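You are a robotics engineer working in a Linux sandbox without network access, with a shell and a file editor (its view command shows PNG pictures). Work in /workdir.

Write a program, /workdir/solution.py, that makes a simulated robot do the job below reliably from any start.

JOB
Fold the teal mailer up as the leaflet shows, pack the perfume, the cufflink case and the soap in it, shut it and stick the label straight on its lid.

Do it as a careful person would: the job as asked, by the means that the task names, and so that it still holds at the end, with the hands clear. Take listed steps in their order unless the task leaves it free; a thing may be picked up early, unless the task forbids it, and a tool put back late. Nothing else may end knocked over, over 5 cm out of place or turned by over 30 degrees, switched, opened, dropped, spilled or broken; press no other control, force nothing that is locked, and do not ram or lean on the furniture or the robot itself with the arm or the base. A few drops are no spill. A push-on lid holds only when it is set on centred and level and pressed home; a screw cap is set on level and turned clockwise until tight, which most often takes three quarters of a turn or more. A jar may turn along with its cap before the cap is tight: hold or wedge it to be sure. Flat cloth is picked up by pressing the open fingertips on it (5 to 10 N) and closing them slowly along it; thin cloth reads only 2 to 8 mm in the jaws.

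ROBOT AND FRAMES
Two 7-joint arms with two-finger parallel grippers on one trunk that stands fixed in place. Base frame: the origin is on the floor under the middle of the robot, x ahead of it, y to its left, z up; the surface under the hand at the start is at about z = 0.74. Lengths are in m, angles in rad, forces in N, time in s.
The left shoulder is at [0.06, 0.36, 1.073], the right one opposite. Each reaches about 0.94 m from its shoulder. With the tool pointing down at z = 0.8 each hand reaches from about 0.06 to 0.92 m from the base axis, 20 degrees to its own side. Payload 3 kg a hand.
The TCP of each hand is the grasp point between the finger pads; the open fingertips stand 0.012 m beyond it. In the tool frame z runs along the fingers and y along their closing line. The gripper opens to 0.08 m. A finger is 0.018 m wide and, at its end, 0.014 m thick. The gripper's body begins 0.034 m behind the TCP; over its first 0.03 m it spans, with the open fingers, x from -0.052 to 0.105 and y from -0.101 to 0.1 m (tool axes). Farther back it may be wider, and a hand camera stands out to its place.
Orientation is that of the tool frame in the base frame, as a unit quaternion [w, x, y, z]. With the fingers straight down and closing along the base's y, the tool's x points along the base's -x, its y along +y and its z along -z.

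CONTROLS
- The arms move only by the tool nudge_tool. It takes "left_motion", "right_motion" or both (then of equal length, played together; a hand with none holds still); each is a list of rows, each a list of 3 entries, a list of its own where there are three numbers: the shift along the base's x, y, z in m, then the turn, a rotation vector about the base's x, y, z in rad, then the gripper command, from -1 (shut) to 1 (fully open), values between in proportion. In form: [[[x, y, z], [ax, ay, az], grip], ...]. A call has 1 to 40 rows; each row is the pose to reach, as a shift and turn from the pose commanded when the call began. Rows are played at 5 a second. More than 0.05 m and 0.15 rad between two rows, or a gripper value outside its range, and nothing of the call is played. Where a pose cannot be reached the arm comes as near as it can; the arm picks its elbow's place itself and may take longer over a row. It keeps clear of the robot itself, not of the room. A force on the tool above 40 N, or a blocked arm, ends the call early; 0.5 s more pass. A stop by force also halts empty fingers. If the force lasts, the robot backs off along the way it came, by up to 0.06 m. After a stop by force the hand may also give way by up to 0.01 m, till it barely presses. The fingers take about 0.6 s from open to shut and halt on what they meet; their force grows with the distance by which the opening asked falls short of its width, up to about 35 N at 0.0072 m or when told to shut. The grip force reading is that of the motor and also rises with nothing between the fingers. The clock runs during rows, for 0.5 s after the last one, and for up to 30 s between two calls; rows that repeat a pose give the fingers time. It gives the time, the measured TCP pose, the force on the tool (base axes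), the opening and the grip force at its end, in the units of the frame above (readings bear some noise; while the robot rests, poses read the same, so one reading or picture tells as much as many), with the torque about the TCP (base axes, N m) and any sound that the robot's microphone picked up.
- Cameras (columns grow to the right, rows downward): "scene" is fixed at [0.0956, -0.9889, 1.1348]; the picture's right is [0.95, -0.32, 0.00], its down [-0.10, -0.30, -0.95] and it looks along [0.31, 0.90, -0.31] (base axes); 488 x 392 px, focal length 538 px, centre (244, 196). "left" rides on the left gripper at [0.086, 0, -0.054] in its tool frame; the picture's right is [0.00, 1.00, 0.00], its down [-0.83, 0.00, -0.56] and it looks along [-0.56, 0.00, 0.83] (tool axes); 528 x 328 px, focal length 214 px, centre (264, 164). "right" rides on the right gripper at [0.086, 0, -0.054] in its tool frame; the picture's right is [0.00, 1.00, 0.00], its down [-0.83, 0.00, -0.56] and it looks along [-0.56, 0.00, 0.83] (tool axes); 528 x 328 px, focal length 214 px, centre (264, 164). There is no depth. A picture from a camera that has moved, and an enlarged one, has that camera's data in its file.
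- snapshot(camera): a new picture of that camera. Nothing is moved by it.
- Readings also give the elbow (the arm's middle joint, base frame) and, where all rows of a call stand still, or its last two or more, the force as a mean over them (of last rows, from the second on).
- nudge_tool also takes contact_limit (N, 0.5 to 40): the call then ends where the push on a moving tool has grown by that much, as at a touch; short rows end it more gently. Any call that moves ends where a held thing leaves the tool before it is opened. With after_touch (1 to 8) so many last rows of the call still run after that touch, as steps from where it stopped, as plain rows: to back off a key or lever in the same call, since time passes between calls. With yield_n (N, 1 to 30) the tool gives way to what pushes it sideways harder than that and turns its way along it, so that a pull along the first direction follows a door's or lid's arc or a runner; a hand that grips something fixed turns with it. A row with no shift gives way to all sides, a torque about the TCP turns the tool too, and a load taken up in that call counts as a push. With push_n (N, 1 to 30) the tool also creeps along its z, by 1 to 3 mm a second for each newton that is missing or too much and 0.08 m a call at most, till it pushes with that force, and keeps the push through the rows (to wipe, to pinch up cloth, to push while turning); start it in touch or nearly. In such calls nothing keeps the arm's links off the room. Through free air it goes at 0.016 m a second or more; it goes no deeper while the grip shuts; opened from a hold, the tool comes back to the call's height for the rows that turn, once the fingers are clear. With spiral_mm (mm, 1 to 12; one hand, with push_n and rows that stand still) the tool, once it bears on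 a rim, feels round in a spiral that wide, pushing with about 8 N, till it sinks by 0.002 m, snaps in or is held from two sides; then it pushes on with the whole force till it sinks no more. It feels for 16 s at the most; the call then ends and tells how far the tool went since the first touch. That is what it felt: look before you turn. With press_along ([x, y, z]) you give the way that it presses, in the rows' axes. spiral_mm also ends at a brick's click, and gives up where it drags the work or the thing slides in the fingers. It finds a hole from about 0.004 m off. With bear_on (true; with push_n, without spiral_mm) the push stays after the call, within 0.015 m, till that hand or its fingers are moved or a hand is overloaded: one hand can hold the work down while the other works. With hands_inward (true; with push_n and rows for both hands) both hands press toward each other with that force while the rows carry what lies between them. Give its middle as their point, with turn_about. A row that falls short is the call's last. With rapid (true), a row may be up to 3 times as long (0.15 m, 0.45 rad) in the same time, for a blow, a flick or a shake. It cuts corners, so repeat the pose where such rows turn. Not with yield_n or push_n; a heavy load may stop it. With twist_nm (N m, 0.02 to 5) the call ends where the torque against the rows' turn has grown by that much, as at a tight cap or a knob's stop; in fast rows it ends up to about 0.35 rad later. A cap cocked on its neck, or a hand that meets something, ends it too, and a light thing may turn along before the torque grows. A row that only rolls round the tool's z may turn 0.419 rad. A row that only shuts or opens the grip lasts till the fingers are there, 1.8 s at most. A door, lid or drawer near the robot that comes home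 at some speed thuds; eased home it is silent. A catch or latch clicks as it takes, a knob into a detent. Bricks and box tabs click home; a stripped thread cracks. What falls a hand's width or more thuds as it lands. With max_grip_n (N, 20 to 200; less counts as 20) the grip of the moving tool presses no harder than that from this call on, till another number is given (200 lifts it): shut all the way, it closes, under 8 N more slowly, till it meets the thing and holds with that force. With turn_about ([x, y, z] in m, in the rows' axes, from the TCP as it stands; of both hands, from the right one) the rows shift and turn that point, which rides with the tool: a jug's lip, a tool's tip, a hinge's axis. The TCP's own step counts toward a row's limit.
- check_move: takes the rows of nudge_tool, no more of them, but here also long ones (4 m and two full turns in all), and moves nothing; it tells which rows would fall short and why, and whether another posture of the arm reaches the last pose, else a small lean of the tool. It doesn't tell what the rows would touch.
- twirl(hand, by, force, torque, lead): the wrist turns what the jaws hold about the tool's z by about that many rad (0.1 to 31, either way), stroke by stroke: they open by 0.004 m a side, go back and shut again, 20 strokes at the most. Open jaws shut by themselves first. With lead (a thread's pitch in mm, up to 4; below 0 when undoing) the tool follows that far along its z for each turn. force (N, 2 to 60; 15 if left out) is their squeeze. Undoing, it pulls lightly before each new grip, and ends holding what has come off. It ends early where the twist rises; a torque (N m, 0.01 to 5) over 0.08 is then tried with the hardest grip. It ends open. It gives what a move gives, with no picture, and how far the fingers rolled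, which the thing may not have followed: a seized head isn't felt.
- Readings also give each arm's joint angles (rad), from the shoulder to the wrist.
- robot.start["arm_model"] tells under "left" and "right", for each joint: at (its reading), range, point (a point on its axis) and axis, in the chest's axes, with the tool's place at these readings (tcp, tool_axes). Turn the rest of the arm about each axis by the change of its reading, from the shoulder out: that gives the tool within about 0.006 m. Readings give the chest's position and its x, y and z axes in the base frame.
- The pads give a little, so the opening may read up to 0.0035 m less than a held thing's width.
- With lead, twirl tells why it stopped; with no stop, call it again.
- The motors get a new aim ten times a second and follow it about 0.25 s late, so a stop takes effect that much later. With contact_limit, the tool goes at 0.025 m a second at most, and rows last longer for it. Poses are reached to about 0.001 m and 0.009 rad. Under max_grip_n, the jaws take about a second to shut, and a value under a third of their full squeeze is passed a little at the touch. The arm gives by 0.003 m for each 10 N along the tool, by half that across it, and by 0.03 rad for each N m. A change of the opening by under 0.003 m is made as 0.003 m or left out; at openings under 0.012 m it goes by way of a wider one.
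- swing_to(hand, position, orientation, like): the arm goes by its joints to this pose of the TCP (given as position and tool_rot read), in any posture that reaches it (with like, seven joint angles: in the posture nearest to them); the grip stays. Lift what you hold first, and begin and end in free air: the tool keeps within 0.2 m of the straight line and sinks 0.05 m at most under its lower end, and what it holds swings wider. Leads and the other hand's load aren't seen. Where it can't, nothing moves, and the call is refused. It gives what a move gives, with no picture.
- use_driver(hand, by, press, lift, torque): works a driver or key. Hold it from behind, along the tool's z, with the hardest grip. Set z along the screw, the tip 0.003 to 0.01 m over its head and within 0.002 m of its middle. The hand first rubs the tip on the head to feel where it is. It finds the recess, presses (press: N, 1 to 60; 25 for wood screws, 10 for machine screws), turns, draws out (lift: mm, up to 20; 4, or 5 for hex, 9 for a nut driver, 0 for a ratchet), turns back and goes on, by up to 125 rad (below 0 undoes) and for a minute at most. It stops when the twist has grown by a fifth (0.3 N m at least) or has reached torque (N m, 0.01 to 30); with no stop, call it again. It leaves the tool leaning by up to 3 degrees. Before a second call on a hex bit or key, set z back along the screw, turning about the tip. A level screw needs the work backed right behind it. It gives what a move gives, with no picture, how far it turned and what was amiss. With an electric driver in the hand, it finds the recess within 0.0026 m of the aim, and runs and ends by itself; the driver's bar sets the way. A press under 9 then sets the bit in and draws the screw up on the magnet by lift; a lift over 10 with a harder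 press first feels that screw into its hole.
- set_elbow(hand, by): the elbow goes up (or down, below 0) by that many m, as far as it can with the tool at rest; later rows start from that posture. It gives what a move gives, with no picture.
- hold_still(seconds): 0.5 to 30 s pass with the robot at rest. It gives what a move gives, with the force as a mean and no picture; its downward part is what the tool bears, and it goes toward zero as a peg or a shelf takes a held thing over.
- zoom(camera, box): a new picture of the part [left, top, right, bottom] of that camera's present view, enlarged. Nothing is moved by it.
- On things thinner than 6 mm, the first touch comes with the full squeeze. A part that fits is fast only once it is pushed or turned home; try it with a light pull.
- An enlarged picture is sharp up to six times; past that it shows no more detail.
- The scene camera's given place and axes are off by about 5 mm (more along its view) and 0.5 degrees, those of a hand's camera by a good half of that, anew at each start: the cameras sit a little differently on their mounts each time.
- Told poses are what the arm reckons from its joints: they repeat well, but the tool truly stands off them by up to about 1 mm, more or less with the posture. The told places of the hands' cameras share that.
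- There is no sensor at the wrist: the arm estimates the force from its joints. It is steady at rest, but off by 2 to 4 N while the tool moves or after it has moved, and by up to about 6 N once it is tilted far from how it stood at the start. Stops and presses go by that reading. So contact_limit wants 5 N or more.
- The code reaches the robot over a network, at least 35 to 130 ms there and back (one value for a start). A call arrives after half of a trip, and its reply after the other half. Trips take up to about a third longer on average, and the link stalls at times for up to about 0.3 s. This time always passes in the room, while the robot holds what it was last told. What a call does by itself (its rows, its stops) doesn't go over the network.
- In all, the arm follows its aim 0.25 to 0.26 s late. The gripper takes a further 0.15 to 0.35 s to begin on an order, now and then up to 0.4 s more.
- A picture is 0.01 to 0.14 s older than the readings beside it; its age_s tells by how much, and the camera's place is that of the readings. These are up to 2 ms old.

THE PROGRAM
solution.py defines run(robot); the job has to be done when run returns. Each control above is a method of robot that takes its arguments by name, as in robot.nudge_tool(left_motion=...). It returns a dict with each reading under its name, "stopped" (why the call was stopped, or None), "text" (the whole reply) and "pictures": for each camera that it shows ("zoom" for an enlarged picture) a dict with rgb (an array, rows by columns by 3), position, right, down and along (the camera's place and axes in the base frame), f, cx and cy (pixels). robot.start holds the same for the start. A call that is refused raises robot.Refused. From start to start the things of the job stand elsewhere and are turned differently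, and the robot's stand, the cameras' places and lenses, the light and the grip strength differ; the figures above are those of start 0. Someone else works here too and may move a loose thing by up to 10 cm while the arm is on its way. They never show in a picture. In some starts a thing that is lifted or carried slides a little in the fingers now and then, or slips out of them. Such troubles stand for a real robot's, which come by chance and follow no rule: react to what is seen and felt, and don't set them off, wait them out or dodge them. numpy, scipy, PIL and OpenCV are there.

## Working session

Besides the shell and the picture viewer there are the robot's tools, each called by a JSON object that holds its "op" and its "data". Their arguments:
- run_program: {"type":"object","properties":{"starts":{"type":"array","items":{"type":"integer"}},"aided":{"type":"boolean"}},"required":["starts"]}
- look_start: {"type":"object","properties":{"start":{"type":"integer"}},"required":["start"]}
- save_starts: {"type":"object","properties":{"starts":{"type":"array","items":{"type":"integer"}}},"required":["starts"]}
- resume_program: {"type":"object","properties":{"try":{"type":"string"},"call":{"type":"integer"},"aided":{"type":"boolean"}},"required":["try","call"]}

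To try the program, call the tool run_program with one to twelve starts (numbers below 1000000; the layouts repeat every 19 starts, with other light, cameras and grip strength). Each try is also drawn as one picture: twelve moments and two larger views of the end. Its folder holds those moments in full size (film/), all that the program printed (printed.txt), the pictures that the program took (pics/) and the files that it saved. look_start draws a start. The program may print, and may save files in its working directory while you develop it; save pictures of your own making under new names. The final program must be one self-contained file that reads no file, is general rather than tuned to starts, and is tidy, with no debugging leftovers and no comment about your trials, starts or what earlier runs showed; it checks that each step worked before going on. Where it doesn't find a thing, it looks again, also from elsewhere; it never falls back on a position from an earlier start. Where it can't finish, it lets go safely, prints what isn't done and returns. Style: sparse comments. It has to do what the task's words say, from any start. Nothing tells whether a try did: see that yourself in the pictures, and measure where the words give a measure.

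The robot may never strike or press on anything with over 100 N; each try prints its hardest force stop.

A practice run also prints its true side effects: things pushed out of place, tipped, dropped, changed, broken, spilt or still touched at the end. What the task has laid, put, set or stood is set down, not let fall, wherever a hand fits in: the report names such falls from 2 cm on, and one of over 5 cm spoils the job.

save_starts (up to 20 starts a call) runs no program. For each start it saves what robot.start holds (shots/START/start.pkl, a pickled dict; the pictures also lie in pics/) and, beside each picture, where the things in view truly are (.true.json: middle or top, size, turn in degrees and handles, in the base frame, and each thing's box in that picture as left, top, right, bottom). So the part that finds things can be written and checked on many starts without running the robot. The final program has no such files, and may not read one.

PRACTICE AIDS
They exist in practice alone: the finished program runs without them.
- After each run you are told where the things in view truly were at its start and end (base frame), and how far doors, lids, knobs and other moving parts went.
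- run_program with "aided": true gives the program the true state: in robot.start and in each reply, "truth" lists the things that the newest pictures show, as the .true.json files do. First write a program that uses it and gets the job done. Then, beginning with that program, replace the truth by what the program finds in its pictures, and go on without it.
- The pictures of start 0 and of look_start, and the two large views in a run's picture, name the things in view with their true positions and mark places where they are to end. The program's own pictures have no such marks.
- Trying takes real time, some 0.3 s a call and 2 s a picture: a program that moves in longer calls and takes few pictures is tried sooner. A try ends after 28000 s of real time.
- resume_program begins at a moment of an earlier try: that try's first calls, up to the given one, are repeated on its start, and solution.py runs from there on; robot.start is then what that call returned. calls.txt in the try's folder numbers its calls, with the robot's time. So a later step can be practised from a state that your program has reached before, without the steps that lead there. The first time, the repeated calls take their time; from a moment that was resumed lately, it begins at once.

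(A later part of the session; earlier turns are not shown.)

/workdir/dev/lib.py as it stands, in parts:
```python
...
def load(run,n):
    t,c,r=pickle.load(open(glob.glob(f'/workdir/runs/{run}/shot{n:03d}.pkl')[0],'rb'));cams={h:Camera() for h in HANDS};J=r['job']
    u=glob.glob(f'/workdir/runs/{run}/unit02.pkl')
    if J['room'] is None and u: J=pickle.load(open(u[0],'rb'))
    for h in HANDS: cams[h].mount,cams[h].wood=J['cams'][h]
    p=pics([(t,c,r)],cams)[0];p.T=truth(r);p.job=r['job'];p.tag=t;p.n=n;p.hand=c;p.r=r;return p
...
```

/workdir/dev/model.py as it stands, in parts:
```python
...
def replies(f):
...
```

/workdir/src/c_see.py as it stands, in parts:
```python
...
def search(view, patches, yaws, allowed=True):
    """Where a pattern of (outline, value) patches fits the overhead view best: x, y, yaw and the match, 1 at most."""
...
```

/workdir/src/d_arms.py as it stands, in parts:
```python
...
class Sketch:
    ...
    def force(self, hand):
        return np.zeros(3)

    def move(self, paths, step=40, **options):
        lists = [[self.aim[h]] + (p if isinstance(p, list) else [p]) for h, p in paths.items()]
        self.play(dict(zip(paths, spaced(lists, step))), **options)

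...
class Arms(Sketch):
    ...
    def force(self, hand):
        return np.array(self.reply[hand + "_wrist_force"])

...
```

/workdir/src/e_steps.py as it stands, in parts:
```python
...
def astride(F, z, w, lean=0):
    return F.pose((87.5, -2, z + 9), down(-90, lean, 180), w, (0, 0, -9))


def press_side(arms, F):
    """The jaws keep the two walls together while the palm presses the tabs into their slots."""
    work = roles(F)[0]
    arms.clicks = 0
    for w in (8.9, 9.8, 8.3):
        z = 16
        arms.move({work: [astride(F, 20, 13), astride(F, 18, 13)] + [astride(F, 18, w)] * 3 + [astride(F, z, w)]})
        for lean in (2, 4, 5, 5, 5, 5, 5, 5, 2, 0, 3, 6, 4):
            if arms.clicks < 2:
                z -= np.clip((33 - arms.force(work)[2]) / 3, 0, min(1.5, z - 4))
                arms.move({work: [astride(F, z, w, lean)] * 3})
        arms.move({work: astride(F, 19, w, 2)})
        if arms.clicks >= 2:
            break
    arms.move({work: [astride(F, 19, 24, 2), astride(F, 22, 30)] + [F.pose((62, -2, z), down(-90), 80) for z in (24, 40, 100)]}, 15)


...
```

```bash
cd /workdir && cat > /tmp/wt2.py <<'E'
import glob,re,sys
for d in sorted(sum((glob.glob(f'runs/{a}_*') for a in sys.argv[1:]),[])):
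    try: L=open(d+'/log.txt').read().split('\n')
    except: continue
    st={};out=[];wd=0;u=0;seen=set()
    for l in L:
        m=re.match(r'#### unit (\d+)',l)
        if m: u=int(m[1])
        if 'withdraw' in l: wd=1
        for k,v in re.findall(r' ([LR](?:WT|IW|OW))=(-?\d+)',l): st[k]=int(v)
        if '>look' in l: err=re.search(r'err=(\S+)',l); err=err and err[1]
        if 'curl_side+10' in l and u not in seen:
            seen.add(u);s='L' if u==9 else 'R';out.append(f"{s}: wd={wd} t={l.split()[1]} pry {st.get(s+'WT',0)}/{st.get(s+'IW',0)} err {err}")
    print(d[5:],' | '.join(out))
E
python3 /tmp/wt2.py 083 084 105
```

```text
083_start112 L: wd=0 t=350s pry 3/39 err 2.0,0.7,-0.1 | R: wd=0 t=484s pry 2/38 err 1.9,1.3,0.4
083_start113 L: wd=1 t=342s pry 0/40 err -0.5,-0.3,0.0 | R: wd=1 t=480s pry 4/38 err -1.3,-0.1,0.3
083_start114 L: wd=0 t=369s pry 0/39 err -0.8,-0.4,0.1 | R: wd=0 t=502s pry 2/38 err -1.9,0.1,0.3
083_start115 L: wd=1 t=340s pry 4/37 err 2.3,-1.0,-0.1 | R: wd=1 t=477s pry 4/37 err 1.6,-0.7,0.2
083_start116 L: wd=0 t=391s pry 6/34 err 0.8,0.9,0.0 | R: wd=0 t=534s pry 0/39 err 1.1,0.9,0.1
083_start117 L: wd=0 t=333s pry 4/38 err -0.2,0.3,0.0 | R: wd=0 t=472s pry 2/38 err -1.6,1.5,0.0
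083_start118 L: wd=0 t=330s pry 4/36 err 1.5,-1.4,-0.1 | R: wd=0 t=469s pry 2/38 err 0.2,-1.0,0.3
083_start119 L: wd=0 t=381s pry 2/39 err 0.3,-2.1,0.3 | R: wd=0 t=522s pry 4/37 err -1.0,-0.9,-0.0
083_start120 L: wd=0 t=290s pry 2/37 err 0.8,-0.0,0.1 | R: wd=0 t=431s pry 0/38 err 0.5,-0.6,-0.1
083_start121 L: wd=0 t=330s pry 3/38 err 0.8,1.1,0.5 | R: wd=0 t=467s pry 4/38 err 0.7,0.4,0.7
083_start122 L: wd=0 t=354s pry 2/37 err 0.8,-1.1,-0.1 | R: wd=0 t=494s pry 3/38 err -1.1,-0.1,0.3
083_start123 L: wd=0 t=312s pry 3/38 err -0.8,1.1,0.2 | R: wd=0 t=449s pry 6/35 err -0.0,1.9,0.2
084_start124 L: wd=0 t=407s pry 5/36 err 1.0,-0.6,0.0 | R: wd=0 t=547s pry 4/36 err -0.6,-0.4,0.2
084_start125 L: wd=0 t=344s pry 3/38 err 0.1,-0.6,0.1 | R: wd=0 t=490s pry 2/38 err -0.8,-0.4,0.3
084_start126 L: wd=0 t=312s pry 4/36 err 0.3,1.0,0.1 | R: wd=0 t=447s pry 3/38 err -0.4,0.3,-0.1
084_start127 L: wd=0 t=351s pry 0/39 err 0.2,-0.8,0.1 | R: wd=0 t=495s pry 2/38 err -1.8,-1.4,0.2
084_start128 L: wd=1 t=345s pry 3/37 err 2.2,0.8,0.2 | R: wd=1 t=487s pry 6/35 err -0.1,0.6,0.6
084_start129 L: wd=0 t=270s pry 0/40 err 1.6,-0.1,0.1 | R: wd=0 t=410s pry 4/36 err 0.1,-0.2,-0.1
084_start130 L: wd=0 t=405s pry 2/39 err 1.8,0.5,-0.1 | R: wd=0 t=541s pry 6/35 err 2.3,0.0,0.1
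084_start131 L: wd=1 t=367s pry 0/40 err 1.3,-1.9,0.0 | R: wd=1 t=506s pry 3/38 err -0.1,-1.7,-0.1
084_start132 L: wd=0 t=313s pry 0/39 err 0.0,-0.6,0.1 | R: wd=0 t=448s pry 3/38 err -0.7,-0.9,-0.0
084_start133 L: wd=0 t=394s pry 2/38 err 0.9,-0.8,0.1 | R: wd=0 t=535s pry 4/37 err -0.3,-0.9,-0.1
084_start134 L: wd=1 t=332s pry 2/39 err 0.2,-0.7,-0.4 | R: wd=1 t=475s pry 3/38 err -1.6,1.0,0.2
084_start135 L: wd=1 t=456s pry 2/38 err 2.6,0.8,0.3 | R: wd=1 t=596s pry 0/39 err 0.9,-0.2,0.1
105_start160 L: wd=1 t=349s pry 0/39 err 0.6,-1.2,0.1 | R: wd=1 t=551s pry 6/34 err -0.7,-1.5,0.1
105_start161 L: wd=0 t=292s pry 0/39 err 1.6,-0.7,-0.0 | R: wd=1 t=494s pry 7/33 err -0.5,-1.0,0.4
105_start162 L: wd=0 t=356s pry 2/38 err 0.0,0.5,0.1 | R: wd=1 t=569s pry 8/32 err -0.5,0.3,0.2
105_start163 L: wd=0 t=319s pry 4/37 err 1.7,-0.2,0.2 | R: wd=1 t=519s pry 8/32 err 0.0,-0.9,0.3
105_start164 L: wd=1 t=320s pry 4/36 err -0.4,-0.2,0.1 | R: wd=1 t=523s pry 9/31 err -1.3,0.3,0.2
105_start165 L: wd=1 t=337s pry 0/38 err 0.8,0.2,-0.0 | R: wd=1 t=547s pry 6/36 err -0.6,-0.4,0.1
105_start166 L: wd=1 t=339s pry 0/41 err 1.4,0.5,0.2 | R: wd=1 t=546s pry 7/33 err 0.6,1.2,0.5
105_start167 L: wd=1 t=313s pry 6/34 err 1.1,0.9,-0.1 | R: wd=1 t=521s pry 8/32 err 0.1,0.5,0.7
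105_start168 L: wd=1 t=434s pry 3/38 err 1.5,0.9,0.4 | R: wd=1 t=643s pry 10/30 err 1.9,-0.2,-0.2
105_start169 L: wd=1 t=376s pry 2/39 err 0.9,-0.6,0.1 | R: wd=1 t=580s pry 8/32 err 0.9,-0.5,0.3
```

```bash
cd /workdir && cat > /tmp/wt3.py <<'E'
import glob,re,sys,pickle,numpy as np
for d in sorted(sum((glob.glob(f'runs/{a}') for a in sys.argv[1:]),[])):
    L=open(d+'/log.txt').read()
    n=int(re.search(r'#### unit 12 \S+ call (\d+)',L)[1])
    sh=max(f for f in glob.glob(d+'/shot*.pkl') if int(f[-7:-4])<=n)
    T={t['name'].replace('teal mailer ',''):t for t in pickle.load(open(sh,'rb'))[2]['truth']}
    R=open(d+'/replies.txt').read().split('== ')
    rep={int(r.split()[0]):r for r in R if r.strip()}
    ks=[int(m) for m in re.findall(r'^(\d+) \d+s feel_edge',L[L.index('#### unit 12'):L.index('#### unit 13')],re.M)]
    g=lambda k,key:np.array(eval(re.search(key+r': (\[.*?\])',rep[k])[1]))
    m=T['teal mailer'];c=np.array(m['centre'])*1000
    print(d[5:],[T['right '+k]['now'] for k in('outer wall','wall top','inner wall')],'BW',T['back wall']['now'],'m',c.round(1),m['yaw'],m['tilt'],'land',(g(ks[0],'right_position')*1000-c).round(1),'edge',(g(ks[1],'right_position')*1000-c).round(1),g(ks[1],'right_wrist_force'),g(ks[1],'right_joint angles').round(1))
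E
python3 /tmp/wt3.py '084_start12*' '105_*'
```

```text
084_start124 [0.0, -0.1, 0.1] BW 90.6 m [511.   1. 742.] -90.0 0 land [  -2.8 -241.1   10.3] edge [  -1.9 -229.3   10.8] [ 2.5 -3.8 -0.1] [-0.1  0.5  0.3  2.4 -0.6  0.3  0.7]
084_start125 [0.1, -0.1, 0.1] BW 90.8 m [511.   1. 742.] -90.0 0 land [  -1.7 -240.5   10.1] edge [  -0.9 -229.6   10.2] [-0.8 -4.6 -1.6] [ 0.2  0.5  0.   2.4 -0.1  0.2  0.4]
084_start126 [0.0, -0.1, 0.1] BW 90.8 m [521.  50. 742.] -90.0 0 land [  -4.2 -239.5   10.7] edge [  -2.9 -229.4   11.4] [ 0.6 -4.9 -1.3] [-0.   0.5  0.3  2.3 -0.6  0.3  0.8]
084_start127 [0.1, -0.1, 0.1] BW 90.6 m [446. 132. 742.] -90.0 0 land [  -2.6 -241.3   10.7] edge [  -2.  -230.6   11.1] [ 1.8 -5.3  0.9] [ 0.1  0.5  0.4  2.4 -0.7  0.3  1.1]
084_start128 [0.0, -0.1, 0.1] BW 90.7 m [512.  -4. 742.] -90.0 0 land [-1.000e-01 -2.401e+02  1.030e+01] edge [   0.5 -229.3   10.5] [-0.5 -6.9 -1.4] [-0.1  0.5  0.3  2.4 -0.5  0.3  0.6]
084_start129 [0.0, -0.1, 0.1] BW 90.3 m [511.  -4. 742.] -90.0 0 land [  -2.1 -240.1   10.3] edge [  -1.8 -229.8   10.9] [-0.1 -6.2  1.2] [ 0.2  0.5  0.1  2.5 -0.1  0.2  0.4]
105_start160 [0.0, 0.8, 0.6] BW 90.1 m [465.   6. 742.] -90.0 0 land [  -2.9 -241.5   10.4] edge [  -1.9 -230.6   11.3] [ 1.9 -4.7 -0.8] [ 0.3  0.4  0.   2.6 -0.1  0.1  0.4]
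105_start161 [0.0, 0.7, 0.6] BW 89.5 m [501.  48. 742.] -90.0 0 land [  -1.  -241.4   10.3] edge [ 2.000e-01 -2.304e+02  1.080e+01] [ 0.3 -4.7  1.6] [-0.   0.5  0.3  2.4 -0.6  0.3  0.8]
105_start162 [0.1, 0.7, 0.6] BW 89.9 m [511.   1. 742.] -90.0 0 land [  -1.2 -239.6   10. ] edge [  -1.4 -229.5   10.1] [ 0.9 -9.   1. ] [ 0.2  0.5  0.1  2.4 -0.2  0.2  0.4]
105_start163 [0.0, 0.9, 0.8] BW 89.8 m [511.   0. 742.] -90.0 0 land [  -1.  -240.9   10.5] edge [  -0.6 -230.1   11.1] [-1.7 -3.8  0. ] [ 0.2  0.5  0.1  2.4 -0.1  0.2  0.4]
105_start164 [0.2, 0.9, 0.8] BW 89.7 m [521.  52. 742.] -90.0 0 land [  -2.7 -240.7   10.3] edge [  -1.9 -230.3   10.5] [ 1.3 -9.2 -0.1] [-0.1  0.6  0.4  2.3 -0.6  0.3  0.8]
105_start165 [0.1, 0.7, 0.5] BW 90.1 m [445. 131. 742.] -90.0 0 land [  -2.5 -240.4   10.4] edge [  -1.2 -229.7   10.5] [-0.4 -6.6  2.6] [ 0.1  0.5  0.4  2.4 -0.7  0.3  1.1]
105_start166 [0.0, 0.8, 0.7] BW 89.7 m [512.  -7. 742.] -91.0 0 land [  -4.  -239.3   10.1] edge [  -2.8 -228.1   10.1] [ 1.4 -7.5  0. ] [-0.1  0.5  0.3  2.4 -0.6  0.3  0.7]
105_start167 [0.0, 0.9, 0.9] BW 89.8 m [512.  -5. 742.] -90.0 0 land [   1.3 -239.5   10.2] edge [   1.7 -229.1   10.5] [ 0.5 -7.   0.4] [-0.1  0.5  0.3  2.4 -0.6  0.3  0.7]
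105_start168 [0.0, 0.7, 0.6] BW 89.9 m [498.  -2. 742.] -90.0 0 land [  -1.  -240.1   10.7] edge [  -0.6 -229.9   10.9] [-1.6 -5.7  2.1] [ 0.2  0.5  0.1  2.5 -0.1  0.2  0.4]
105_start169 [0.0, 0.8, 0.7] BW 89.8 m [505.  21. 742.] -90.0 0 land [ 1.000e-01 -2.405e+02  1.070e+01] edge [   0.3 -229.6   10.9] [ 0.6 -6.2 -0.2] [ 0.2  0.5  0.1  2.4 -0.2  0.2  0.4]
```

```bash
cd /workdir && cat > /tmp/wt4.py <<'E'
import glob,re,sys,pickle,numpy as np
for d in sorted(sum((glob.glob(f'runs/{a}') for a in sys.argv[1:]),[])):
    L=open(d+'/log.txt').read()
    u=[int(x) for x in re.findall(r'#### unit \d+ .*? call (\d+)',L)]
    out=[];last=None
    for sh in sorted(glob.glob(d+'/shot*.pkl')):
        n=int(sh[-7:-4])
        if n>u[11]: break
        T={t['name'].replace('teal mailer ',''):t for t in pickle.load(open(sh,'rb'))[2]['truth']}
        if 'right wall top' not in T: continue
        v=[T['right '+k]['now'] for k in('outer wall','wall top','inner wall')]
        if last is None or np.abs(np.subtract(v,last)).max()>0.15: out.append(f'{n}(u{sum(n>a for a in u)}):{v}');last=v
    print(d[5:],*out)
E
python3 /tmp/wt4.py '084_start12[456]' '105_start16[0-4]'; sed -n '/#### unit 10/,/#### unit 11/p' runs/105_start162/log.txt | cut -c1-150
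```

```text
084_start124 2(u1):[-0.0, 0.0, 0.0] 213(u9):[0.8, -0.1, 0.1] 267(u11):[0.0, -0.1, 0.1]
084_start125 2(u1):[-0.0, 0.0, 0.0] 125(u7):[0.2, 0.1, 0.0] 146(u7):[0.0, -0.1, 0.1] 185(u9):[0.9, -0.1, 0.1] 208(u10):[0.7, -0.1, 0.1] 237(u11):[0.1, -0.1, 0.1]
084_start126 2(u1):[-0.0, 0.0, 0.0] 170(u9):[0.8, -0.1, 0.1] 223(u11):[0.0, -0.1, 0.1]
105_start160 8(u1):[-0.0, 0.0, 0.0] 189(u9):[0.8, -0.1, 0.1] 210(u10):[0.7, -0.1, 0.7] 222(u10):[0.2, 0.9, 0.7] 275(u11):[0.0, 0.8, 0.6]
105_start161 2(u1):[-0.0, 0.0, 0.0] 154(u9):[0.8, -0.1, 0.1] 174(u10):[0.7, -0.1, 0.7] 187(u10):[0.2, 0.9, 0.7] 240(u11):[0.0, 0.7, 0.6]
105_start162 2(u1):[-0.0, 0.0, 0.0] 124(u7):[0.2, 0.1, 0.0] 146(u7):[0.0, -0.1, 0.1] 185(u9):[0.8, -0.1, 0.1] 205(u10):[0.8, -0.1, 0.7] 217(u10):[0.1, 0.8, 0.7]
105_start163 2(u1):[-0.0, 0.0, 0.0] 105(u6):[0.0, 0.2, 0.0] 139(u7):[0.0, -0.1, 0.1] 178(u9):[0.8, -0.1, 0.1] 198(u10):[0.7, -0.1, 0.8] 210(u10):[0.2, 1.0, 0.8] 264(u11):[0.0, 0.9, 0.8]
105_start164 2(u1):[-0.0, 0.0, 0.0] 176(u9):[0.9, -0.1, 0.1] 208(u10):[0.1, 1.0, 0.8] 234(u10):[0.3, 1.0, 0.8]
#### unit 10 left call 188
189 379s lock_side+12   
190 382s swing_to   
191 383s lock_side+14   LIW=38 LWT=4 LOW=49 
192 386s lock_side+15   LBE=88 LIW=48 LFE=89 LWT=7 LOW=86 
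193 388s lock_side+16   LBE=91 LIW=101 LWT=15 LOW=90 
194 391s free_wall+3   FW=85 LIW=105 LWT=13 
195 396s lock_side+20   mailer=510,-3,741,-90,0 LIW=109 LWT=11 
196 400s lock_side+21   BW=89 
197 401s lock_side+23 rF=0,-4,6  mailer=511,0,742,-90,1 
198 403s lock_side+24 lF=-0,5,10  LIW=133 LWT=24 
199 404s lock_side+25 lF=-0,2,7  LIW=131 LWT=28 
200 405s lock_side+26 lF=0,-1,8  LIW=127 LWT=42 
201 407s press_side+3   LIW=123 LWT=52 
  !! Stopped FAULT press
202 411s withdraw+11   mailer=506,-4,742,-96,0 BW=87 LBE=84 LIW=74 LFE=80 LWT=24 LOW=50 LLW=5 
203 414s withdraw+11   LBE=80 FW=82 
204 416s mailer_views+2   
207 419s mailer_views+4   
209 422s mailer_views+5   
210 424s mailer_views+4   
212 427s mailer_views+5   
  >look 506,-5,-97 share=0.84 ov=0.85 cpu=1.6 err=-0.1,0.5,-0.1 BW:81/87 LWT:64/24 LIW:30/74
213 430s pinch_wall+3   BW=82 
214 433s pinch_wall+5   mailer=506,-6,742,-97,0 BW=79 FW=90 LFE=86 
215 435s pinch_wall+6 rF=-3,2,10  mailer=510,-2,741,-90,0 
216 436s mailer_views+2 rF=-3,2,10  
218 438s mailer_views+4 rF=-2,2,10  
220 441s mailer_views+5 rF=-2,2,9  
  >look 510,-0,-90 share=0.83 ov=0.88 cpu=0.3 err=0.1,0.6,-0.3 LFE:104/87 LWT:64/24 LIW:29/74
221 444s lock_side+12 rF=-2,2,9  LOW=48 
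222 447s swing_to rF=-2,1,10  
223 448s lock_side+14 rF=-2,2,8  LBE=76 
224 452s lock_side+15 rF=-2,2,9  LBE=88 LFE=89 LOW=86 
225 454s lock_side+16 rF=-2,2,9  BW=73 LIW=90 LWT=29 LOW=88 
226 456s free_wall+3   FW=84 LIW=92 
227 460s lock_side+20   
228 464s lock_side+21   BW=90 LOW=86 
229 465s lock_side+23   mailer=510,1,742,-90,0 LBE=90 LOW=90 
230 467s lock_side+24   LIW=123 LWT=38 
231 468s lock_side+25   !! stopped in row 3 (left hand): the held thing left the tool; the commanded pose is now the measured one
232 469s lock_side+25   
233 471s lock_side+26   LWT=51 !! stopped in row 2 (left hand): the held thing left the tool; the commanded pose is now the measured one
234 472s lock_side+26   
235 474s press_side+6 lF=-3,3,12  LWT=55 
236 475s press_side+10 lF=-0,2,13  mailer=511,-1,741,-90,0 LIW=119 LWT=61 
237 476s press_side+10 lF=0,2,12  LIW=111 LWT=69 
238 478s press_side+10 lF=-2,3,17  LIW=107 LWT=73 
239 479s press_side+10 lF=-3,3,19  LIW=104 LWT=76 
240 480s press_side+10 lF=-4,3,22  LIW=101 LWT=80 !! heard: click, click
241 481s press_side+11   mailer=509,0,742,-90,0 FW=88 
242 484s press_side+14   
243 488s lock_side+28   
244 490s mailer_views+2   
247 493s mailer_views+4   
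249 495s mailer_views+5   
250 498s mailer_views+4   
252 500s mailer_views+5   
  >look 510,-0,-90 share=0.77 ov=0.85 cpu=0.8 err=0.8,0.6,-0.2 LFE:76/90 LBE:84/90
#### unit 11 fold_ears call 252
```

```bash
cd /workdir && for s in 167 169; do sed -n '/#### unit 13/,$p' runs/105_start$s/log.txt | grep -v "shot\|mailer_views" | cut -c1-105 | head -90; done
```

```text
#### unit 13 right call 255
256 544s lock_side+12   
257 547s swing_to   
258 548s lock_side+14   ROW=50 RIW=29 
259 552s lock_side+15   RBE=89 ROW=88 RWT=12 RIW=40 RFE=89 
260 554s lock_side+16   mailer=511,-4,741,-90,0 ROW=90 RWT=50 RIW=63 
261 556s free_wall+3   RWT=52 
262 559s lock_side+20   RWT=54 
263 563s lock_side+21   RIW=61 
264 564s lock_side+23 lF=1,7,5  mailer=511,-6,742,-90,1 
265 567s lock_side+24 lF=1,6,4  mailer=512,-8,742,-90,0 RWT=92 RIW=68 
266 568s lock_side+25   mailer=510,-6,741,-90,0 BW=90 
267 570s lock_side+26 rF=-1,5,10  RIW=72 
268 571s press_side+3 rF=-3,4,15  RWT=91 
  !! Stopped FAULT press
269 574s withdraw+11 rF=-3,3,15  
270 579s withdraw+11   mailer=512,-2,741,-87,0 RBE=86 ROW=51 RWT=52 RIW=43 RFE=87 
  >look 512,-2,-87 share=0.76 ov=0.84 cpu=1.4 err=0.4,0.4,-0.3 RIW:54/43
280 595s pinch_wall+3   
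281 598s pinch_wall+5   
282 599s pinch_wall+6 lF=-2,2,10  mailer=510,-6,742,-90,0 
  >look 510,-5,-90 share=0.91 ov=0.90 cpu=0.2 err=0.1,0.9,-0.2
288 608s lock_side+12 lF=-2,3,10  
289 611s swing_to lF=-1,2,9  
290 612s lock_side+14 lF=-2,2,10  
291 616s lock_side+15 lF=-1,2,9  RBE=89 ROW=89 RFE=90 
292 618s lock_side+16 lF=-1,2,9  RWT=65 RIW=50 
293 621s free_wall+3   mailer=510,1,741,-90,0 ROW=83 RWT=69 RIW=52 
294 624s lock_side+20   mailer=510,3,741,-90,0 ROW=81 RWT=67 RIW=54 
295 628s lock_side+21   LID=2 
296 629s lock_side+23   mailer=510,-1,742,-90,0 ROW=85 
297 631s lock_side+24 rF=-2,1,7  mailer=510,-4,741,-90,0 ROW=90 RWT=88 RIW=75 
298 633s lock_side+25 rF=-2,1,8  RWT=86 RIW=79 
299 634s lock_side+26 rF=-4,6,15  RWT=88 RIW=77 
300 636s press_side+6 rF=-7,3,27  RWT=85 RIW=80 
301 637s press_side+10 rF=-6,4,28  RWT=82 RIW=84 
302 638s press_side+10 rF=-7,2,32  
303 640s press_side+10 rF=-7,1,33  
304 641s press_side+10 rF=-7,1,33  
305 642s press_side+10 rF=-7,1,33  RIW=86 
306 644s press_side+10 rF=-7,1,33  RWT=80 
307 645s press_side+10 rF=-7,1,33  
308 646s press_side+10 rF=-7,1,33  
309 647s press_side+10 rF=-7,2,29  RIW=88 
310 648s press_side+10 rF=-7,2,31  RWT=78 RIW=91 
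311 650s press_side+10 rF=-5,0,31  
312 651s press_side+10 rF=-5,2,31  RIW=92 
313 652s press_side+10 rF=-6,1,30  RWT=75 
314 653s press_side+11   RWT=69 RIW=109 
315 655s press_side+6 rF=-3,-1,8  mailer=509,-6,741,-90,0 RIW=104 
316 656s press_side+10 rF=-3,0,13  
317 658s press_side+10 rF=-4,-1,14  
318 659s press_side+10 rF=-6,-3,21  RIW=106 
319 660s press_side+10 rF=-5,-4,20  
320 661s press_side+10 rF=-7,-5,25  
321 662s press_side+10 rF=-8,-5,30  
322 664s press_side+10 rF=-10,-6,32  
323 665s press_side+10 rF=-9,-6,33  
324 666s press_side+10 rF=-5,-3,34  
325 667s press_side+10 rF=-8,-6,33  mailer=510,-6,744,-90,2 RWT=71 
326 668s press_side+10 rF=-7,-5,33  mailer=510,-6,741,-90,0 
327 670s press_side+10 rF=-6,-5,33  RWT=69 
328 671s press_side+10 rF=-6,-6,34  
329 672s press_side+11   mailer=508,-5,741,-90,0 RIW=108 
330 674s press_side+6 rF=-6,-1,10  
331 675s press_side+10 rF=-5,-0,12  RIW=110 
332 676s press_side+10 rF=-6,-1,15  
333 678s press_side+10 rF=-5,-3,20  
334 679s press_side+10 rF=-8,-4,24  
335 681s press_side+10 rF=-8,-4,24  
336 682s press_side+10 rF=-8,-4,28  
337 683s press_side+10 rF=-11,-6,33  
338 684s press_side+10 rF=-10,-6,34  
339 686s press_side+10 rF=-9,-4,33  mailer=509,-5,743,-90,1 
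340 687s press_side+10 rF=-7,-6,35  mailer=509,-5,746,-90,3 
341 688s press_side+10 rF=-6,-4,33  mailer=510,-4,742,-90,0 
342 689s press_side+10 rF=-7,-6,32  
343 690s press_side+10 rF=-5,-4,33  
344 692s press_side+11   mailer=508,-4,741,-90,0 RWT=72 
345 695s press_side+14   RIW=106 
346 698s lock_side+28   
347 707s lock_side+30   
348 716s lock_side+30   
349 724s lock_side+30   
350 731s lock_side+30   
  >look 508,-4,-90 share=0.82 ov=0.86 cpu=0.7 err=-0.0,1.2,-0.2 RBE:80/90 RWT:79/73
#### unit 13 right call 304
305 602s lock_side+12 lF=1,-1,7  
306 605s swing_to lF=2,-1,7  
307 606s lock_side+14   RBE=85 ROW=50 RIW=29 
308 610s lock_side+15   RBE=89 ROW=88 RWT=13 RIW=39 RFE=89 
309 612s lock_side+16   mailer=505,22,741,-90,0 ROW=90 RWT=48 RIW=64 
310 614s free_wall+3   RWT=50 
311 617s lock_side+20   RWT=52 
312 621s lock_side+21   RWT=54 RIW=62 
313 623s lock_side+23   mailer=505,19,742,-91,1 
314 624s lock_side+24   RWT=88 RIW=75 
315 626s lock_side+25   
316 628s lock_side+26 rF=-3,3,12  RWT=79 RIW=88 
317 629s press_side+3   RWT=77 RIW=103 !! stopped in row 4 (right hand): the held thing left the tool; th
318 630s press_side+3   mailer=505,21,742,-90,0 
  !! Stopped FAULT press
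319 633s withdraw+11   
320 637s withdraw+11   
  >look 506,21,-91 share=0.76 ov=0.86 cpu=1.3 err=0.8,0.2,-0.6 RWT:64/77 RIW:36/102
```

```bash
cd /workdir && sed -n '/^class Arms/,$p' src/d_arms.py; cat > /tmp/ck.py <<'E'
import glob,re,sys,numpy as np
for d in sorted(sum((glob.glob(f'runs/{a}_*') for a in sys.argv[1:]),[])):
    try: L=open(d+'/log.txt').read().split('\n')
    except: continue
    out=[];n=0;mx=0;rounds=0
    for l in L:
        if 'press_side' in l:
            F=[np.linalg.norm([float(x) for x in m.split(',')]) for m in re.findall(r'[lr]F=(\S+)',l)]
            mx=max([mx]+F);n+=1
            if 'press_side+11' in l or 'press_side+12' in l: rounds+=1
            if 'force' in l: out.append('STOP')
            if 'click' in l: out.append(f"{l.count('click')}x@{n}/{mx:.0f}N/r{rounds}")
        elif 'lock_side' in l: n=mx=rounds=0
    print(d[5:],*out,end=' ; ')
E
python3 /tmp/ck.py 083 084 105
```

```text
class Arms(Sketch):
    def __init__(self, robot):
        self.robot, self.reply, self.carrying = robot, robot.start, False
        self.chain = {h: Chain(robot.start, h) for h in HANDS}
        super().__init__({h: self.measured(h) for h in HANDS})

    def measured(self, hand):
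        w, x, y, z = self.reply[hand + "_tool_rot"]
        return Pose(np.array(self.reply[hand + "_position"]) * 1000, Rot.from_quat([x, y, z, w]).as_matrix(),
                    np.clip(self.reply[hand + "_width"] * 1000, 0, 80))

    def force(self, hand):
        return np.array(self.reply[hand + "_wrist_force"])

    def motion(self, hand, poses):
        a = self.aim[hand]
        return [[((q.p - a.p) / 1000).tolist(), Rot.from_matrix(q.R @ a.R.T).as_rotvec().tolist(),
                 float(np.clip(q.w / 40 - 1, -1, 1))] for q in poses]

    def play(self, rows, **options):
        while any(rows.values()):
            part = {h: poses[:40] for h, poses in rows.items()}
            try:
                self.reply = self.robot.nudge_tool(**{h + "_motion": self.motion(h, p) for h, p in part.items()}, **options)
            except self.robot.Refused as refusal:
                raise Stopped(str(refusal)) from None
            text = self.reply["text"]
            short = [1000 * float(m) + 200 * float(rad) for m, rad in re.findall(r"short by ([\d.]+) m and ([\d.]+) rad", text)]
            why = self.reply["stopped"] or "out of reach" * (max(short, default=0) > 15)
            row = int((re.findall(r"stopped in row (\d+)", text) or [41])[0])
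            self.clicks += " ".join(re.findall(r"heard: (.*)", text)).count("click")
            self.aim.update({h: poses[:row][-1] for h, poses in part.items()})
            for h in HANDS:
                now = self.measured(h).jaws(self.aim[h].w)
                if why or short or now.gap(self.aim[h])[0] > max(1.3, np.linalg.norm(self.force(h))):
                    self.aim[h] = now
            if why and "left the tool" not in why:
                raise (Cramped if short or "robot's body" in why else Stopped)(why)
            if why and self.carrying:
                self.carrying = False
                raise Stopped(why)
            rows = {h: poses[max(1, row - 1):] for h, poses in rows.items()}

    def visit(self, poses):
        """Takes the hands to poses in the open, keeping their height until they are nearly there."""
        poses = {h: self.uncramped(h, q) for h, q in poses.items()}
        try:
            self.go({h: [self.aloft(h, q), q] for h, q in poses.items()})
        except Cramped:
            for hand, pose in poses.items():
                self.swing(hand, pose)
            self.go(poses)
        for hand in poses:
            self.unwind(hand)

    def aloft(self, hand, q):
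        return q.up(max(0, min(self.aim[hand].p[2], TABLE + 210) - q.p[2]))

    def joints(self, hand):
        return np.array(self.reply[hand + "_joint angles"])

    def prepare(self, hand, path, alone=True):
        """In free air, takes a posture from which the path stays inside the joints' ranges and clear of the robot."""
        chain, now = self.chain[hand], self.joints(hand)
        other = [self.chain[h].balls(self.joints(h))[0] for h in HANDS if h != hand and alone]

        def gap(q):
            forearm, shoulder = chain.balls(q)
            return np.linalg.norm(forearm[:, None] - np.vstack([shoulder, *other]), axis=-1).min() - 110

        def worth(q):
            Q = chain.trace(q, path)
            room = min(0.5, np.delete(chain.margin(Q), 3, 1).min())
            tight = max(0, 45 - min(map(gap, Q[::-4])))
            return room - 0.1 * np.abs(Q[:, 4]).max() - 0.05 * np.linalg.norm(q - now) - tight / 120

        stay = worth(now)
        best = max(chain.easy(self.aim[hand]), *chain.postures(now), key=worth) if stay < 0.3 else now
        if best is not now and worth(best) > stay + 0.08:
            self.swing(hand, self.aim[hand], best)

    def unwind(self, hand, leeway=0.7):
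        q = self.joints(hand)
        if not -leeway < q[2] - ELBOW_OUT < 0.7 or abs(q[4]) > 1.7:
            self.swing(hand, self.aim[hand])

    def swing(self, hand, pose, joints=None):
        x, y, z, w = Rot.from_matrix(pose.R).as_quat().tolist()
        like = (self.chain[hand].easy(pose) if joints is None else joints).tolist()
        with suppress(self.robot.Refused):
            self.reply = self.robot.swing_to(hand=hand, position=(pose.p / 1000).tolist(), orientation=[w, x, y, z], like=like)
            self.aim[hand] = (self.measured(hand) if self.reply["stopped"] else pose).jaws(self.aim[hand].w)

    def uncramped(self, hand, q):
        """The pose, moved away from the shoulder if the elbow cannot fold that far."""
        out = (q.p - 207 * q.R[:, 2] - self.chain[hand].point[0]) * (1, 1, 0)
        return q.shifted(unit(out) * max(0, 315 - np.linalg.norm(out)))
083_start112 2x@4/19N/r0 2x@5/25N/r0 ; 083_start113 2x@4/19N/r0 2x@4/18N/r0 ; 083_start114 2x@5/19N/r0 2x@7/21N/r0 ; 083_start115 2x@7/26N/r0 2x@4/20N/r0 ; 083_start116 2x@5/17N/r0 2x@6/26N/r0 ; 083_start117 2x@6/21N/r0 2x@4/16N/r0 ; 083_start118 2x@5/18N/r0 2x@4/16N/r0 ; 083_start119 2x@6/21N/r0 2x@5/23N/r0 ; 083_start120 2x@5/17N/r0 2x@5/20N/r0 ; 083_start121 2x@6/20N/r0 2x@6/22N/r0 ; 083_start122 2x@4/25N/r0 2x@4/19N/r0 ; 083_start123 2x@5/23N/r0 2x@5/20N/r0 ; 084_start124 2x@8/28N/r0 2x@11/36N/r0 ; 084_start125 2x@6/26N/r0 2x@4/14N/r0 ; 084_start126 2x@7/25N/r0 2x@6/21N/r0 ; 084_start127 2x@4/20N/r0 2x@4/17N/r0 ; 084_start128 2x@6/21N/r0 2x@5/21N/r0 ; 084_start129 2x@5/18N/r0 2x@5/18N/r0 ; 084_start130 2x@4/18N/r0 2x@4/24N/r0 ; 084_start131 2x@5/20N/r0 2x@12/33N/r0 ; 084_start132 2x@5/26N/r0 2x@5/21N/r0 ; 084_start133 2x@6/25N/r0 2x@4/18N/r0 ; 084_start134 2x@6/24N/r0 2x@4/18N/r0 ; 084_start135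 2x@5/25N/r0 2x@4/19N/r0 ; 105_start160 2x@4/19N/r0 2x@4/16N/r0 ; 105_start161 2x@4/18N/r0 2x@4/18N/r0 ; 105_start162 2x@6/23N/r0 ; 105_start163 2x@5/23N/r0 2x@3/13N/r0 ; 105_start164 2x@4/19N/r0 2x@4/19N/r0 ; 105_start165 2x@5/18N/r0 2x@5/18N/r0 ; 105_start166 2x@7/22N/r0 2x@5/19N/r0 ; 105_start167 2x@4/20N/r0 ; 105_start168 2x@5/18N/r0 2x@3/34N/r0 ; 105_start169 2x@4/19N/r0 ; 
```

```bash
cd /workdir && python3 - <<'E'
p='src/e_steps.py';s=open(p).read()
old=s[s.index("    for w in (8.9, 9.8, 8.3):"):s.index("        arms.move({work: astride(F, 19, w, 2)})")]
new='''    for w in (8.9, 9.8, 8.3, 9.3):
        z = 16
        with suppress(Stopped):
            arms.move({work: [astride(F, 20, 13), astride(F, 18, 13)] + [astride(F, 18, w)] * 3 + [astride(F, z, w)]})
            for lean in (2, 4, 5, 5, 5, 5, 5, 5, 2, 0, 3, 6, 4):
                if arms.clicks < 2:
                    z -= np.clip((32 - arms.force(work)[2]) / 3, 0, min(1.5, z - 4))
                    arms.move({work: [astride(F, z, w, lean)] * 3})
'''
open(p,'w').write(s.replace(old,new))
E
cat fkq; ./fkq 0 1 2 12 14 2>&1 | tail -20; ./build
```

```text
#!/bin/bash
/workdir/fk "$@" | sed 's/set_down+[23] l right [a-z]* -0;\?//g;s/pinch_wall+3 l left wing -1;//;s/visit+4 l left wing 6;//;s/curl_sider knob.lobe 2[0-9];//;s/shove+1[01] . [a-z ]*\(ear\|wing\|lid\) -\?[0-9];//g' | tr -s ' ' | cut -c1-400
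== 0 t=923 calls=335 swings=18 lift:330,-30(44) front:460,-5(1) back:375,-35(50) left:435,-25(39) right:485,-10(9) finish:445,-10(16) aside:495,-110(1)
 cuff>541,318 perf>421,338 soap>421,438 391,-169,-30 334,-85,-68 330,-30,-90 460,-5,-90 375,-35,-90 435,-25,-90 485,-10,-90 445,-10,-90
 skirt+13 l own 20; fold_front l6/lobe 19; press_sider knob/tip+ 26; press_sider body/tip+ 20; pinch_wall+3 l left wing 5; press_sidel tip-/cable 26; press_sidel tip-/body 20; set_down+4 l right top -0; set_down+4 l right inner -0; lay_label tip-/tip+ 27; lay_label fin-/tip+ 27
== 1 t=861 calls=308 swings=17 lift:400,-20(3) front:460,-5(1) back:460,-5(1) left:460,-5(18) right:460,-5(20) finish:485,60(11) aside:500,-110(1)
 cuff>549,342 perf>429,362 soap>629,402 400,-20,-90 460,-5,-90 485,60,-90
 press_sider knob/tip+ 26; press_sider body/tip+ 20; pinch_wall+3 l left wing 5; press_sidel tip-/cable 26; press_sidel tip-/body 20; set_down+4 l right top -0; set_down+4 l right inner -0; lay_label tip-/tip+ 27; lay_label fin-/tip+ 27
== 2 t=881 calls=316 swings=16 lift:420,-20(1) front:420,-20(14) back:420,-20(14) left:510,-5(1) right:510,-5(2) finish:510,-5(1) aside:500,-110(1)
 perf>421,348 soap>541,368 cuff>681,268 495,-195,30 463,-154,-8 435,-91,-45 422,-45,-75 420,-20,-90 510,-5,-90
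 press_sider knob/tip+ 26; press_sider body/tip+ 20; pinch_wall+3 l left wing 5; press_sidel tip-/cable 26; press_sidel tip-/body 20; set_down+4 l right top -0; set_down+4 l right inner -0; lay_label tip-/tip+ 27; lay_label fin-/tip+ 27
== 12 t=834 calls=313 swings=9 lift:440,5(2) front:545,0(29) back:480,0(1) left:510,0(1) right:520,50(2) finish:505,20(1) aside:500,-110(1)
 cuff>715,306 perf>615,346 440,5,-90 545,0,-90 480,0,-90 510,0,-90 520,50,-90 505,20,-90
 press_sider knob/tip+ 26; press_sider body/tip+ 20; pinch_wall+3 l left wing 5; press_sidel tip-/cable 26; press_sidel tip-/body 20; set_down+4 l right top -0; set_down+4 l right inner -0; lay_label tip-/tip+ 27; lay_label fin-/tip+ 27
== 14 t=867 calls=318 swings=16 lift:420,-20(1) front:420,-20(14) back:420,-20(14) left:510,-5(1) right:510,-5(2) finish:480,60(11) aside:500,-110(1)
 soap>429,350 perf>569,350 cuff>669,430 435,-21,-135 420,-13,-98 420,-20,-90 510,-5,-90 480,60,-90
 press_sider knob/tip+ 26; press_sider body/tip+ 20; pinch_wall+3 l left wing 5; press_sidel tip-/cable 26; press_sidel tip-/body 20; set_down+4 l right top -0; set_down+4 l right inner -0; lay_label tip-/tip+ 27; lay_label fin-/tip+ 27
```

{"op": "run_program", "data": {"starts": [170,171,172,173,174,175,176,177,178,179,180,181], "aided": true}}

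```text
start 170: the program ran to its end; ended at 923 s after 447 calls; force stops 0; side effects: none; picture: runs/106_start170/film.png
truly, at the start (base frame, m): teal mailer middle [0.349, -0.145, 0.741], turned -73.0 degrees; perfume middle [0.404, 0.208, 0.751], turned -17.0 degrees; teal mailer inside top [0.353, -0.144, 0.743], turned -73.0 degrees; cufflink case middle [0.525, 0.199, 0.75], turned -146.0 degrees; soap middle [0.571, 0.321, 0.749], turned 76.0 degrees; label middle [0.323, -0.536, 0.815], turned -86.0 degrees; teal mailer right back ear middle [0.466, -0.228, 0.741], turned to 0.0 degrees (shut 90.0, open 0.0); teal mailer right inner wall middle [0.404, -0.325, 0.741], turned to 0.0 degrees (shut 90.0, open 0.0); teal mailer right wall top middle [0.394, -0.293, 0.741], turned to 0.0 degrees (shut 90.0, open 0.0); teal mailer right outer wall middle [0.384, -0.261, 0.741], turned to -0.0 degrees (shut 90.0, open 0.0); teal mailer right lid wing middle [0.549, -0.19, 0.741], turned to 0.0 degrees (shut 90.0, open 0.0); teal mailer right front ear middle [0.297, -0.279, 0.741], turned to -0.0 degrees (shut 90.0, open 0.0); teal mailer back wall middle [0.435, -0.119, 0.741], turned to -0.0 degrees (shut 90.0, open 0.0); leaflet middle [0.77, 0.012, 0.873], turned -82.0 degrees; teal mailer lid middle [0.519, -0.093, 0.741], turned to -0.0 degrees (shut 90.0, open 0.0); label feeder middle [0.364, -0.533, 0.777], turned -86.0 degrees
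truly, at the end (base frame, m): label middle [0.47, -0.046, 0.802], turned -86.0 degrees; teal mailer right wall top middle [0.47, -0.102, 0.803], turned to 79.4 degrees (shut 90.0, open 0.0); teal mailer left wall top middle [0.456, 0.073, 0.803], turned to 77.4 degrees (shut 90.0, open 0.0); teal mailer right outer wall middle [0.47, -0.105, 0.772], turned to 89.6 degrees (shut 90.0, open 0.0); teal mailer right lid wing middle [0.47, -0.093, 0.778], turned to 91.2 degrees (shut 90.0, open 0.0); teal mailer left outer wall middle [0.456, 0.076, 0.772], turned to 89.7 degrees (shut 90.0, open 0.0); teal mailer right inner wall middle [0.469, -0.098, 0.774], turned to 99.8 degrees (shut 90.0, open 0.0); teal mailer left inner wall middle [0.457, 0.069, 0.774], turned to 101.7 degrees (shut 90.0, open 0.0); teal mailer lid middle [0.464, -0.015, 0.8], turned to 91.5 degrees (shut 90.0, open 0.0); teal mailer front wall middle [0.404, -0.019, 0.772], turned to 89.6 degrees (shut 90.0, open 0.0); teal mailer tuck flap middle [0.407, -0.019, 0.771], turned to 88.0 degrees (shut 90.0, open 0.0); teal mailer back wall middle [0.521, -0.01, 0.772], turned to 90.8 degrees (shut 90.0, open 0.0); leaflet middle [0.77, 0.012, 0.873], turned -82.0 degrees; label feeder middle [0.364, -0.532, 0.777], turned -86.0 degrees
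truly, parts that move: teal mailer right back ear turns from 90 (shut) to 0 (open) degrees: 0 at the start, -19.8 to 90.2 on the way, 89.5 at the end; teal mailer right inner wall turns from 90 (shut) to 0 (open) degrees: 0 at the start, 0 to 136 on the way, 99.8 at the end; teal mailer right wall top turns from 90 (shut) to 0 (open) degrees: 0 at the start, -0.1 to 80.7 on the way, 79.4 at the end; teal mailer right outer wall turns from 90 (shut) to 0 (open) degrees: -0 at the start, -0 to 90.5 on the way, 89.6 at the end; teal mailer right lid wing turns from 90 (shut) to 0 (open) degrees: 0 at the start, 0 to 160 on the way, 91.2 at the end; teal mailer right front ear turns from 90 (shut) to 0 (open) degrees: -0 at the start, -23.2 to 91.1 on the way, 89.5 at the end; teal mailer back wall turns from 90 (shut) to 0 (open) degrees: -0 at the start, -0 to 144.9 on the way, 90.8 at the end; teal mailer lid turns from 90 (shut) to 0 (open) degrees: -0 at the start, -1.3 to 91.5 on the way, 91.5 at the end
20:stick t=923

start 171: the program ran to its end; ended at 1053 s after 507 calls; force stops 2, the hardest at 40 N; side effects: none; picture: runs/106_start171/film.png
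truly, at the start (base frame, m): teal mailer middle [0.419, -0.301, 0.741], turned 7.0 degrees; perfume middle [0.419, 0.184, 0.751], turned 131.0 degrees; teal mailer inside top [0.419, -0.297, 0.743], turned 7.0 degrees; cufflink case middle [0.527, 0.257, 0.75], turned 150.0 degrees; soap middle [0.303, 0.082, 0.749], turned 170.0 degrees; label middle [0.382, -0.506, 0.815], turned -86.0 degrees; leaflet middle [0.734, 0.062, 0.873], turned -84.0 degrees; label feeder middle [0.422, -0.503, 0.777], turned -86.0 degrees; teal mailer front wall middle [0.43, -0.39, 0.741], turned to 0.0 degrees (shut 90.0, open 0.0); teal mailer right front ear middle [0.542, -0.376, 0.741], turned to -0.0 degrees (shut 90.0, open 0.0); teal mailer left front ear middle [0.317, -0.402, 0.741], turned to -0.0 degrees (shut 90.0, open 0.0); teal mailer right outer wall middle [0.54, -0.287, 0.741], turned to -0.0 degrees (shut 90.0, open 0.0); teal mailer right wall top middle [0.573, -0.283, 0.741], turned to 0.0 degrees (shut 90.0, open 0.0); teal mailer right lid wing middle [0.499, -0.112, 0.741], turned to 0.0 degrees (shut 90.0, open 0.0); teal mailer right inner wall middle [0.606, -0.279, 0.741], turned to 0.0 degrees (shut 90.0, open 0.0); teal mailer left outer wall middle [0.298, -0.316, 0.741], turned to -0.0 degrees (shut 90.0, open 0.0)
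truly, at the end (base frame, m): label middle [0.45, -0.069, 0.802], turned -88.0 degrees; teal mailer right wall top middle [0.451, -0.124, 0.803], turned to 79.2 degrees (shut 90.0, open 0.0); teal mailer left wall top middle [0.441, 0.051, 0.803], turned to 77.1 degrees (shut 90.0, open 0.0); teal mailer right lid wing middle [0.451, -0.116, 0.778], turned to 89.5 degrees (shut 90.0, open 0.0); teal mailer right outer wall middle [0.451, -0.127, 0.772], turned to 89.6 degrees (shut 90.0, open 0.0); teal mailer left outer wall middle [0.441, 0.055, 0.772], turned to 89.7 degrees (shut 90.0, open 0.0); teal mailer right inner wall middle [0.45, -0.12, 0.774], turned to 100.0 degrees (shut 90.0, open 0.0); teal mailer left inner wall middle [0.441, 0.048, 0.774], turned to 102.0 degrees (shut 90.0, open 0.0); teal mailer lid middle [0.447, -0.036, 0.8], turned to 91.5 degrees (shut 90.0, open 0.0); teal mailer front wall middle [0.387, -0.039, 0.772], turned to 89.6 degrees (shut 90.0, open 0.0); teal mailer tuck flap middle [0.39, -0.039, 0.771], turned to 88.0 degrees (shut 90.0, open 0.0); teal mailer back wall middle [0.504, -0.033, 0.772], turned to 90.8 degrees (shut 90.0, open 0.0); label feeder middle [0.423, -0.502, 0.777], turned -86.0 degrees; leaflet middle [0.734, 0.062, 0.873], turned -84.0 degrees
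truly, parts that move: teal mailer front wall turns from 90 (shut) to 0 (open) degrees: 0 at the start, 0 to 147 on the way, 89.6 at the end; teal mailer right front ear turns from 90 (shut) to 0 (open) degrees: -0 at the start, -27.9 to 90.2 on the way, 89.5 at the end; teal mailer left front ear turns from 90 (shut) to 0 (open) degrees: -0 at the start, -27.9 to 91 on the way, 89.5 at the end; teal mailer right outer wall turns from 90 (shut) to 0 (open) degrees: -0 at the start, -0 to 90.5 on the way, 89.6 at the end; teal mailer right wall top turns from 90 (shut) to 0 (open) degrees: 0 at the start, -0.2 to 80.6 on the way, 79.2 at the end; teal mailer right lid wing turns from 90 (shut) to 0 (open) degrees: 0 at the start, 0 to 160.5 on the way, 89.5 at the end; teal mailer right inner wall turns from 90 (shut) to 0 (open) degrees: 0 at the start, 0 to 137 on the way, 100 at the end; teal mailer left outer wall turns from 90 (shut) to 0 (open) degrees: -0 at the start, -0 to 90.4 on the way, 89.7 at the end
20:stick t=1053

start 172: the program ran to its end; ended at 965 s after 469 calls; force stops 1, the hardest at 40 N; side effects: none; picture: runs/106_start172/film.png
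truly, at the start (base frame, m): teal mailer middle [0.399, -0.193, 0.741], turned -82.0 degrees; perfume middle [0.403, 0.169, 0.751], turned -85.0 degrees; teal mailer inside top [0.403, -0.192, 0.743], turned -82.0 degrees; cufflink case middle [0.504, 0.202, 0.75], turned -155.0 degrees; soap middle [0.653, 0.077, 0.749], turned 6.0 degrees; label middle [0.524, -0.479, 0.815], turned -85.0 degrees; label feeder middle [0.565, -0.475, 0.777], turned -85.0 degrees; teal mailer left inner wall middle [0.372, -0.006, 0.741], turned to 0.0 degrees (shut 90.0, open 0.0); teal mailer left back ear middle [0.47, -0.068, 0.741], turned to 0.0 degrees (shut 90.0, open 0.0); teal mailer right back ear middle [0.503, -0.292, 0.741], turned to 0.0 degrees (shut 90.0, open 0.0); teal mailer left wall top middle [0.377, -0.039, 0.741], turned to 0.0 degrees (shut 90.0, open 0.0); teal mailer right lid wing middle [0.59, -0.268, 0.741], turned to 0.0 degrees (shut 90.0, open 0.0); teal mailer left lid wing middle [0.561, -0.066, 0.741], turned to 0.0 degrees (shut 90.0, open 0.0); teal mailer right inner wall middle [0.426, -0.379, 0.741], turned to 0.0 degrees (shut 90.0, open 0.0); teal mailer right wall top middle [0.421, -0.346, 0.741], turned to 0.0 degrees (shut 90.0, open 0.0); teal mailer left outer wall middle [0.382, -0.072, 0.741], turned to -0.0 degrees (shut 90.0, open 0.0)
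truly, at the end (base frame, m): label middle [0.507, 0.033, 0.802], turned -86.0 degrees; teal mailer right wall top middle [0.505, -0.023, 0.803], turned to 77.8 degrees (shut 90.0, open 0.0); teal mailer left wall top middle [0.492, 0.152, 0.803], turned to 82.6 degrees (shut 90.0, open 0.0); teal mailer right outer wall middle [0.505, -0.026, 0.772], turned to 89.7 degrees (shut 90.0, open 0.0); teal mailer right lid wing middle [0.505, -0.013, 0.778], turned to 92.3 degrees (shut 90.0, open 0.0); teal mailer right inner wall middle [0.505, -0.019, 0.774], turned to 101.3 degrees (shut 90.0, open 0.0); teal mailer left outer wall middle [0.492, 0.156, 0.772], turned to 89.6 degrees (shut 90.0, open 0.0); teal mailer left inner wall middle [0.493, 0.149, 0.773], turned to 96.7 degrees (shut 90.0, open 0.0); teal mailer lid middle [0.499, 0.065, 0.8], turned to 91.5 degrees (shut 90.0, open 0.0); teal mailer front wall middle [0.44, 0.061, 0.772], turned to 89.6 degrees (shut 90.0, open 0.0); teal mailer tuck flap middle [0.443, 0.061, 0.771], turned to 88.0 degrees (shut 90.0, open 0.0); leaflet middle [0.818, 0.15, 0.873], turned -92.0 degrees; label feeder middle [0.565, -0.475, 0.777], turned -85.0 degrees
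truly, parts that move: teal mailer left inner wall turns from 90 (shut) to 0 (open) degrees: 0 at the start, 0 to 136.9 on the way, 96.7 at the end; teal mailer left back ear turns from 90 (shut) to 0 (open) degrees: 0 at the start, -17.3 to 90.7 on the way, 89.5 at the end; teal mailer right back ear turns from 90 (shut) to 0 (open) degrees: 0 at the start, -17.3 to 94.3 on the way, 89.5 at the end; teal mailer left wall top turns from 90 (shut) to 0 (open) degrees: 0 at the start, 0 to 84.7 on the way, 82.6 at the end; teal mailer right lid wing turns from 90 (shut) to 0 (open) degrees: 0 at the start, 0 to 161.6 on the way, 92.3 at the end; teal mailer left lid wing turns from 90 (shut) to 0 (open) degrees: 0 at the start, -13.8 to 159.3 on the way, 90.5 at the end; teal mailer right inner wall turns from 90 (shut) to 0 (open) degrees: 0 at the start, 0 to 134.6 on the way, 101.3 at the end; teal mailer right wall top turns from 90 (shut) to 0 (open) degrees: 0 at the start, -0.1 to 79.6 on the way, 77.8 at the end
20:stick t=965

start 173: the program ran to its end; ended at 968 s after 481 calls; force stops 0; side effects: none; picture: runs/106_start173/film.png
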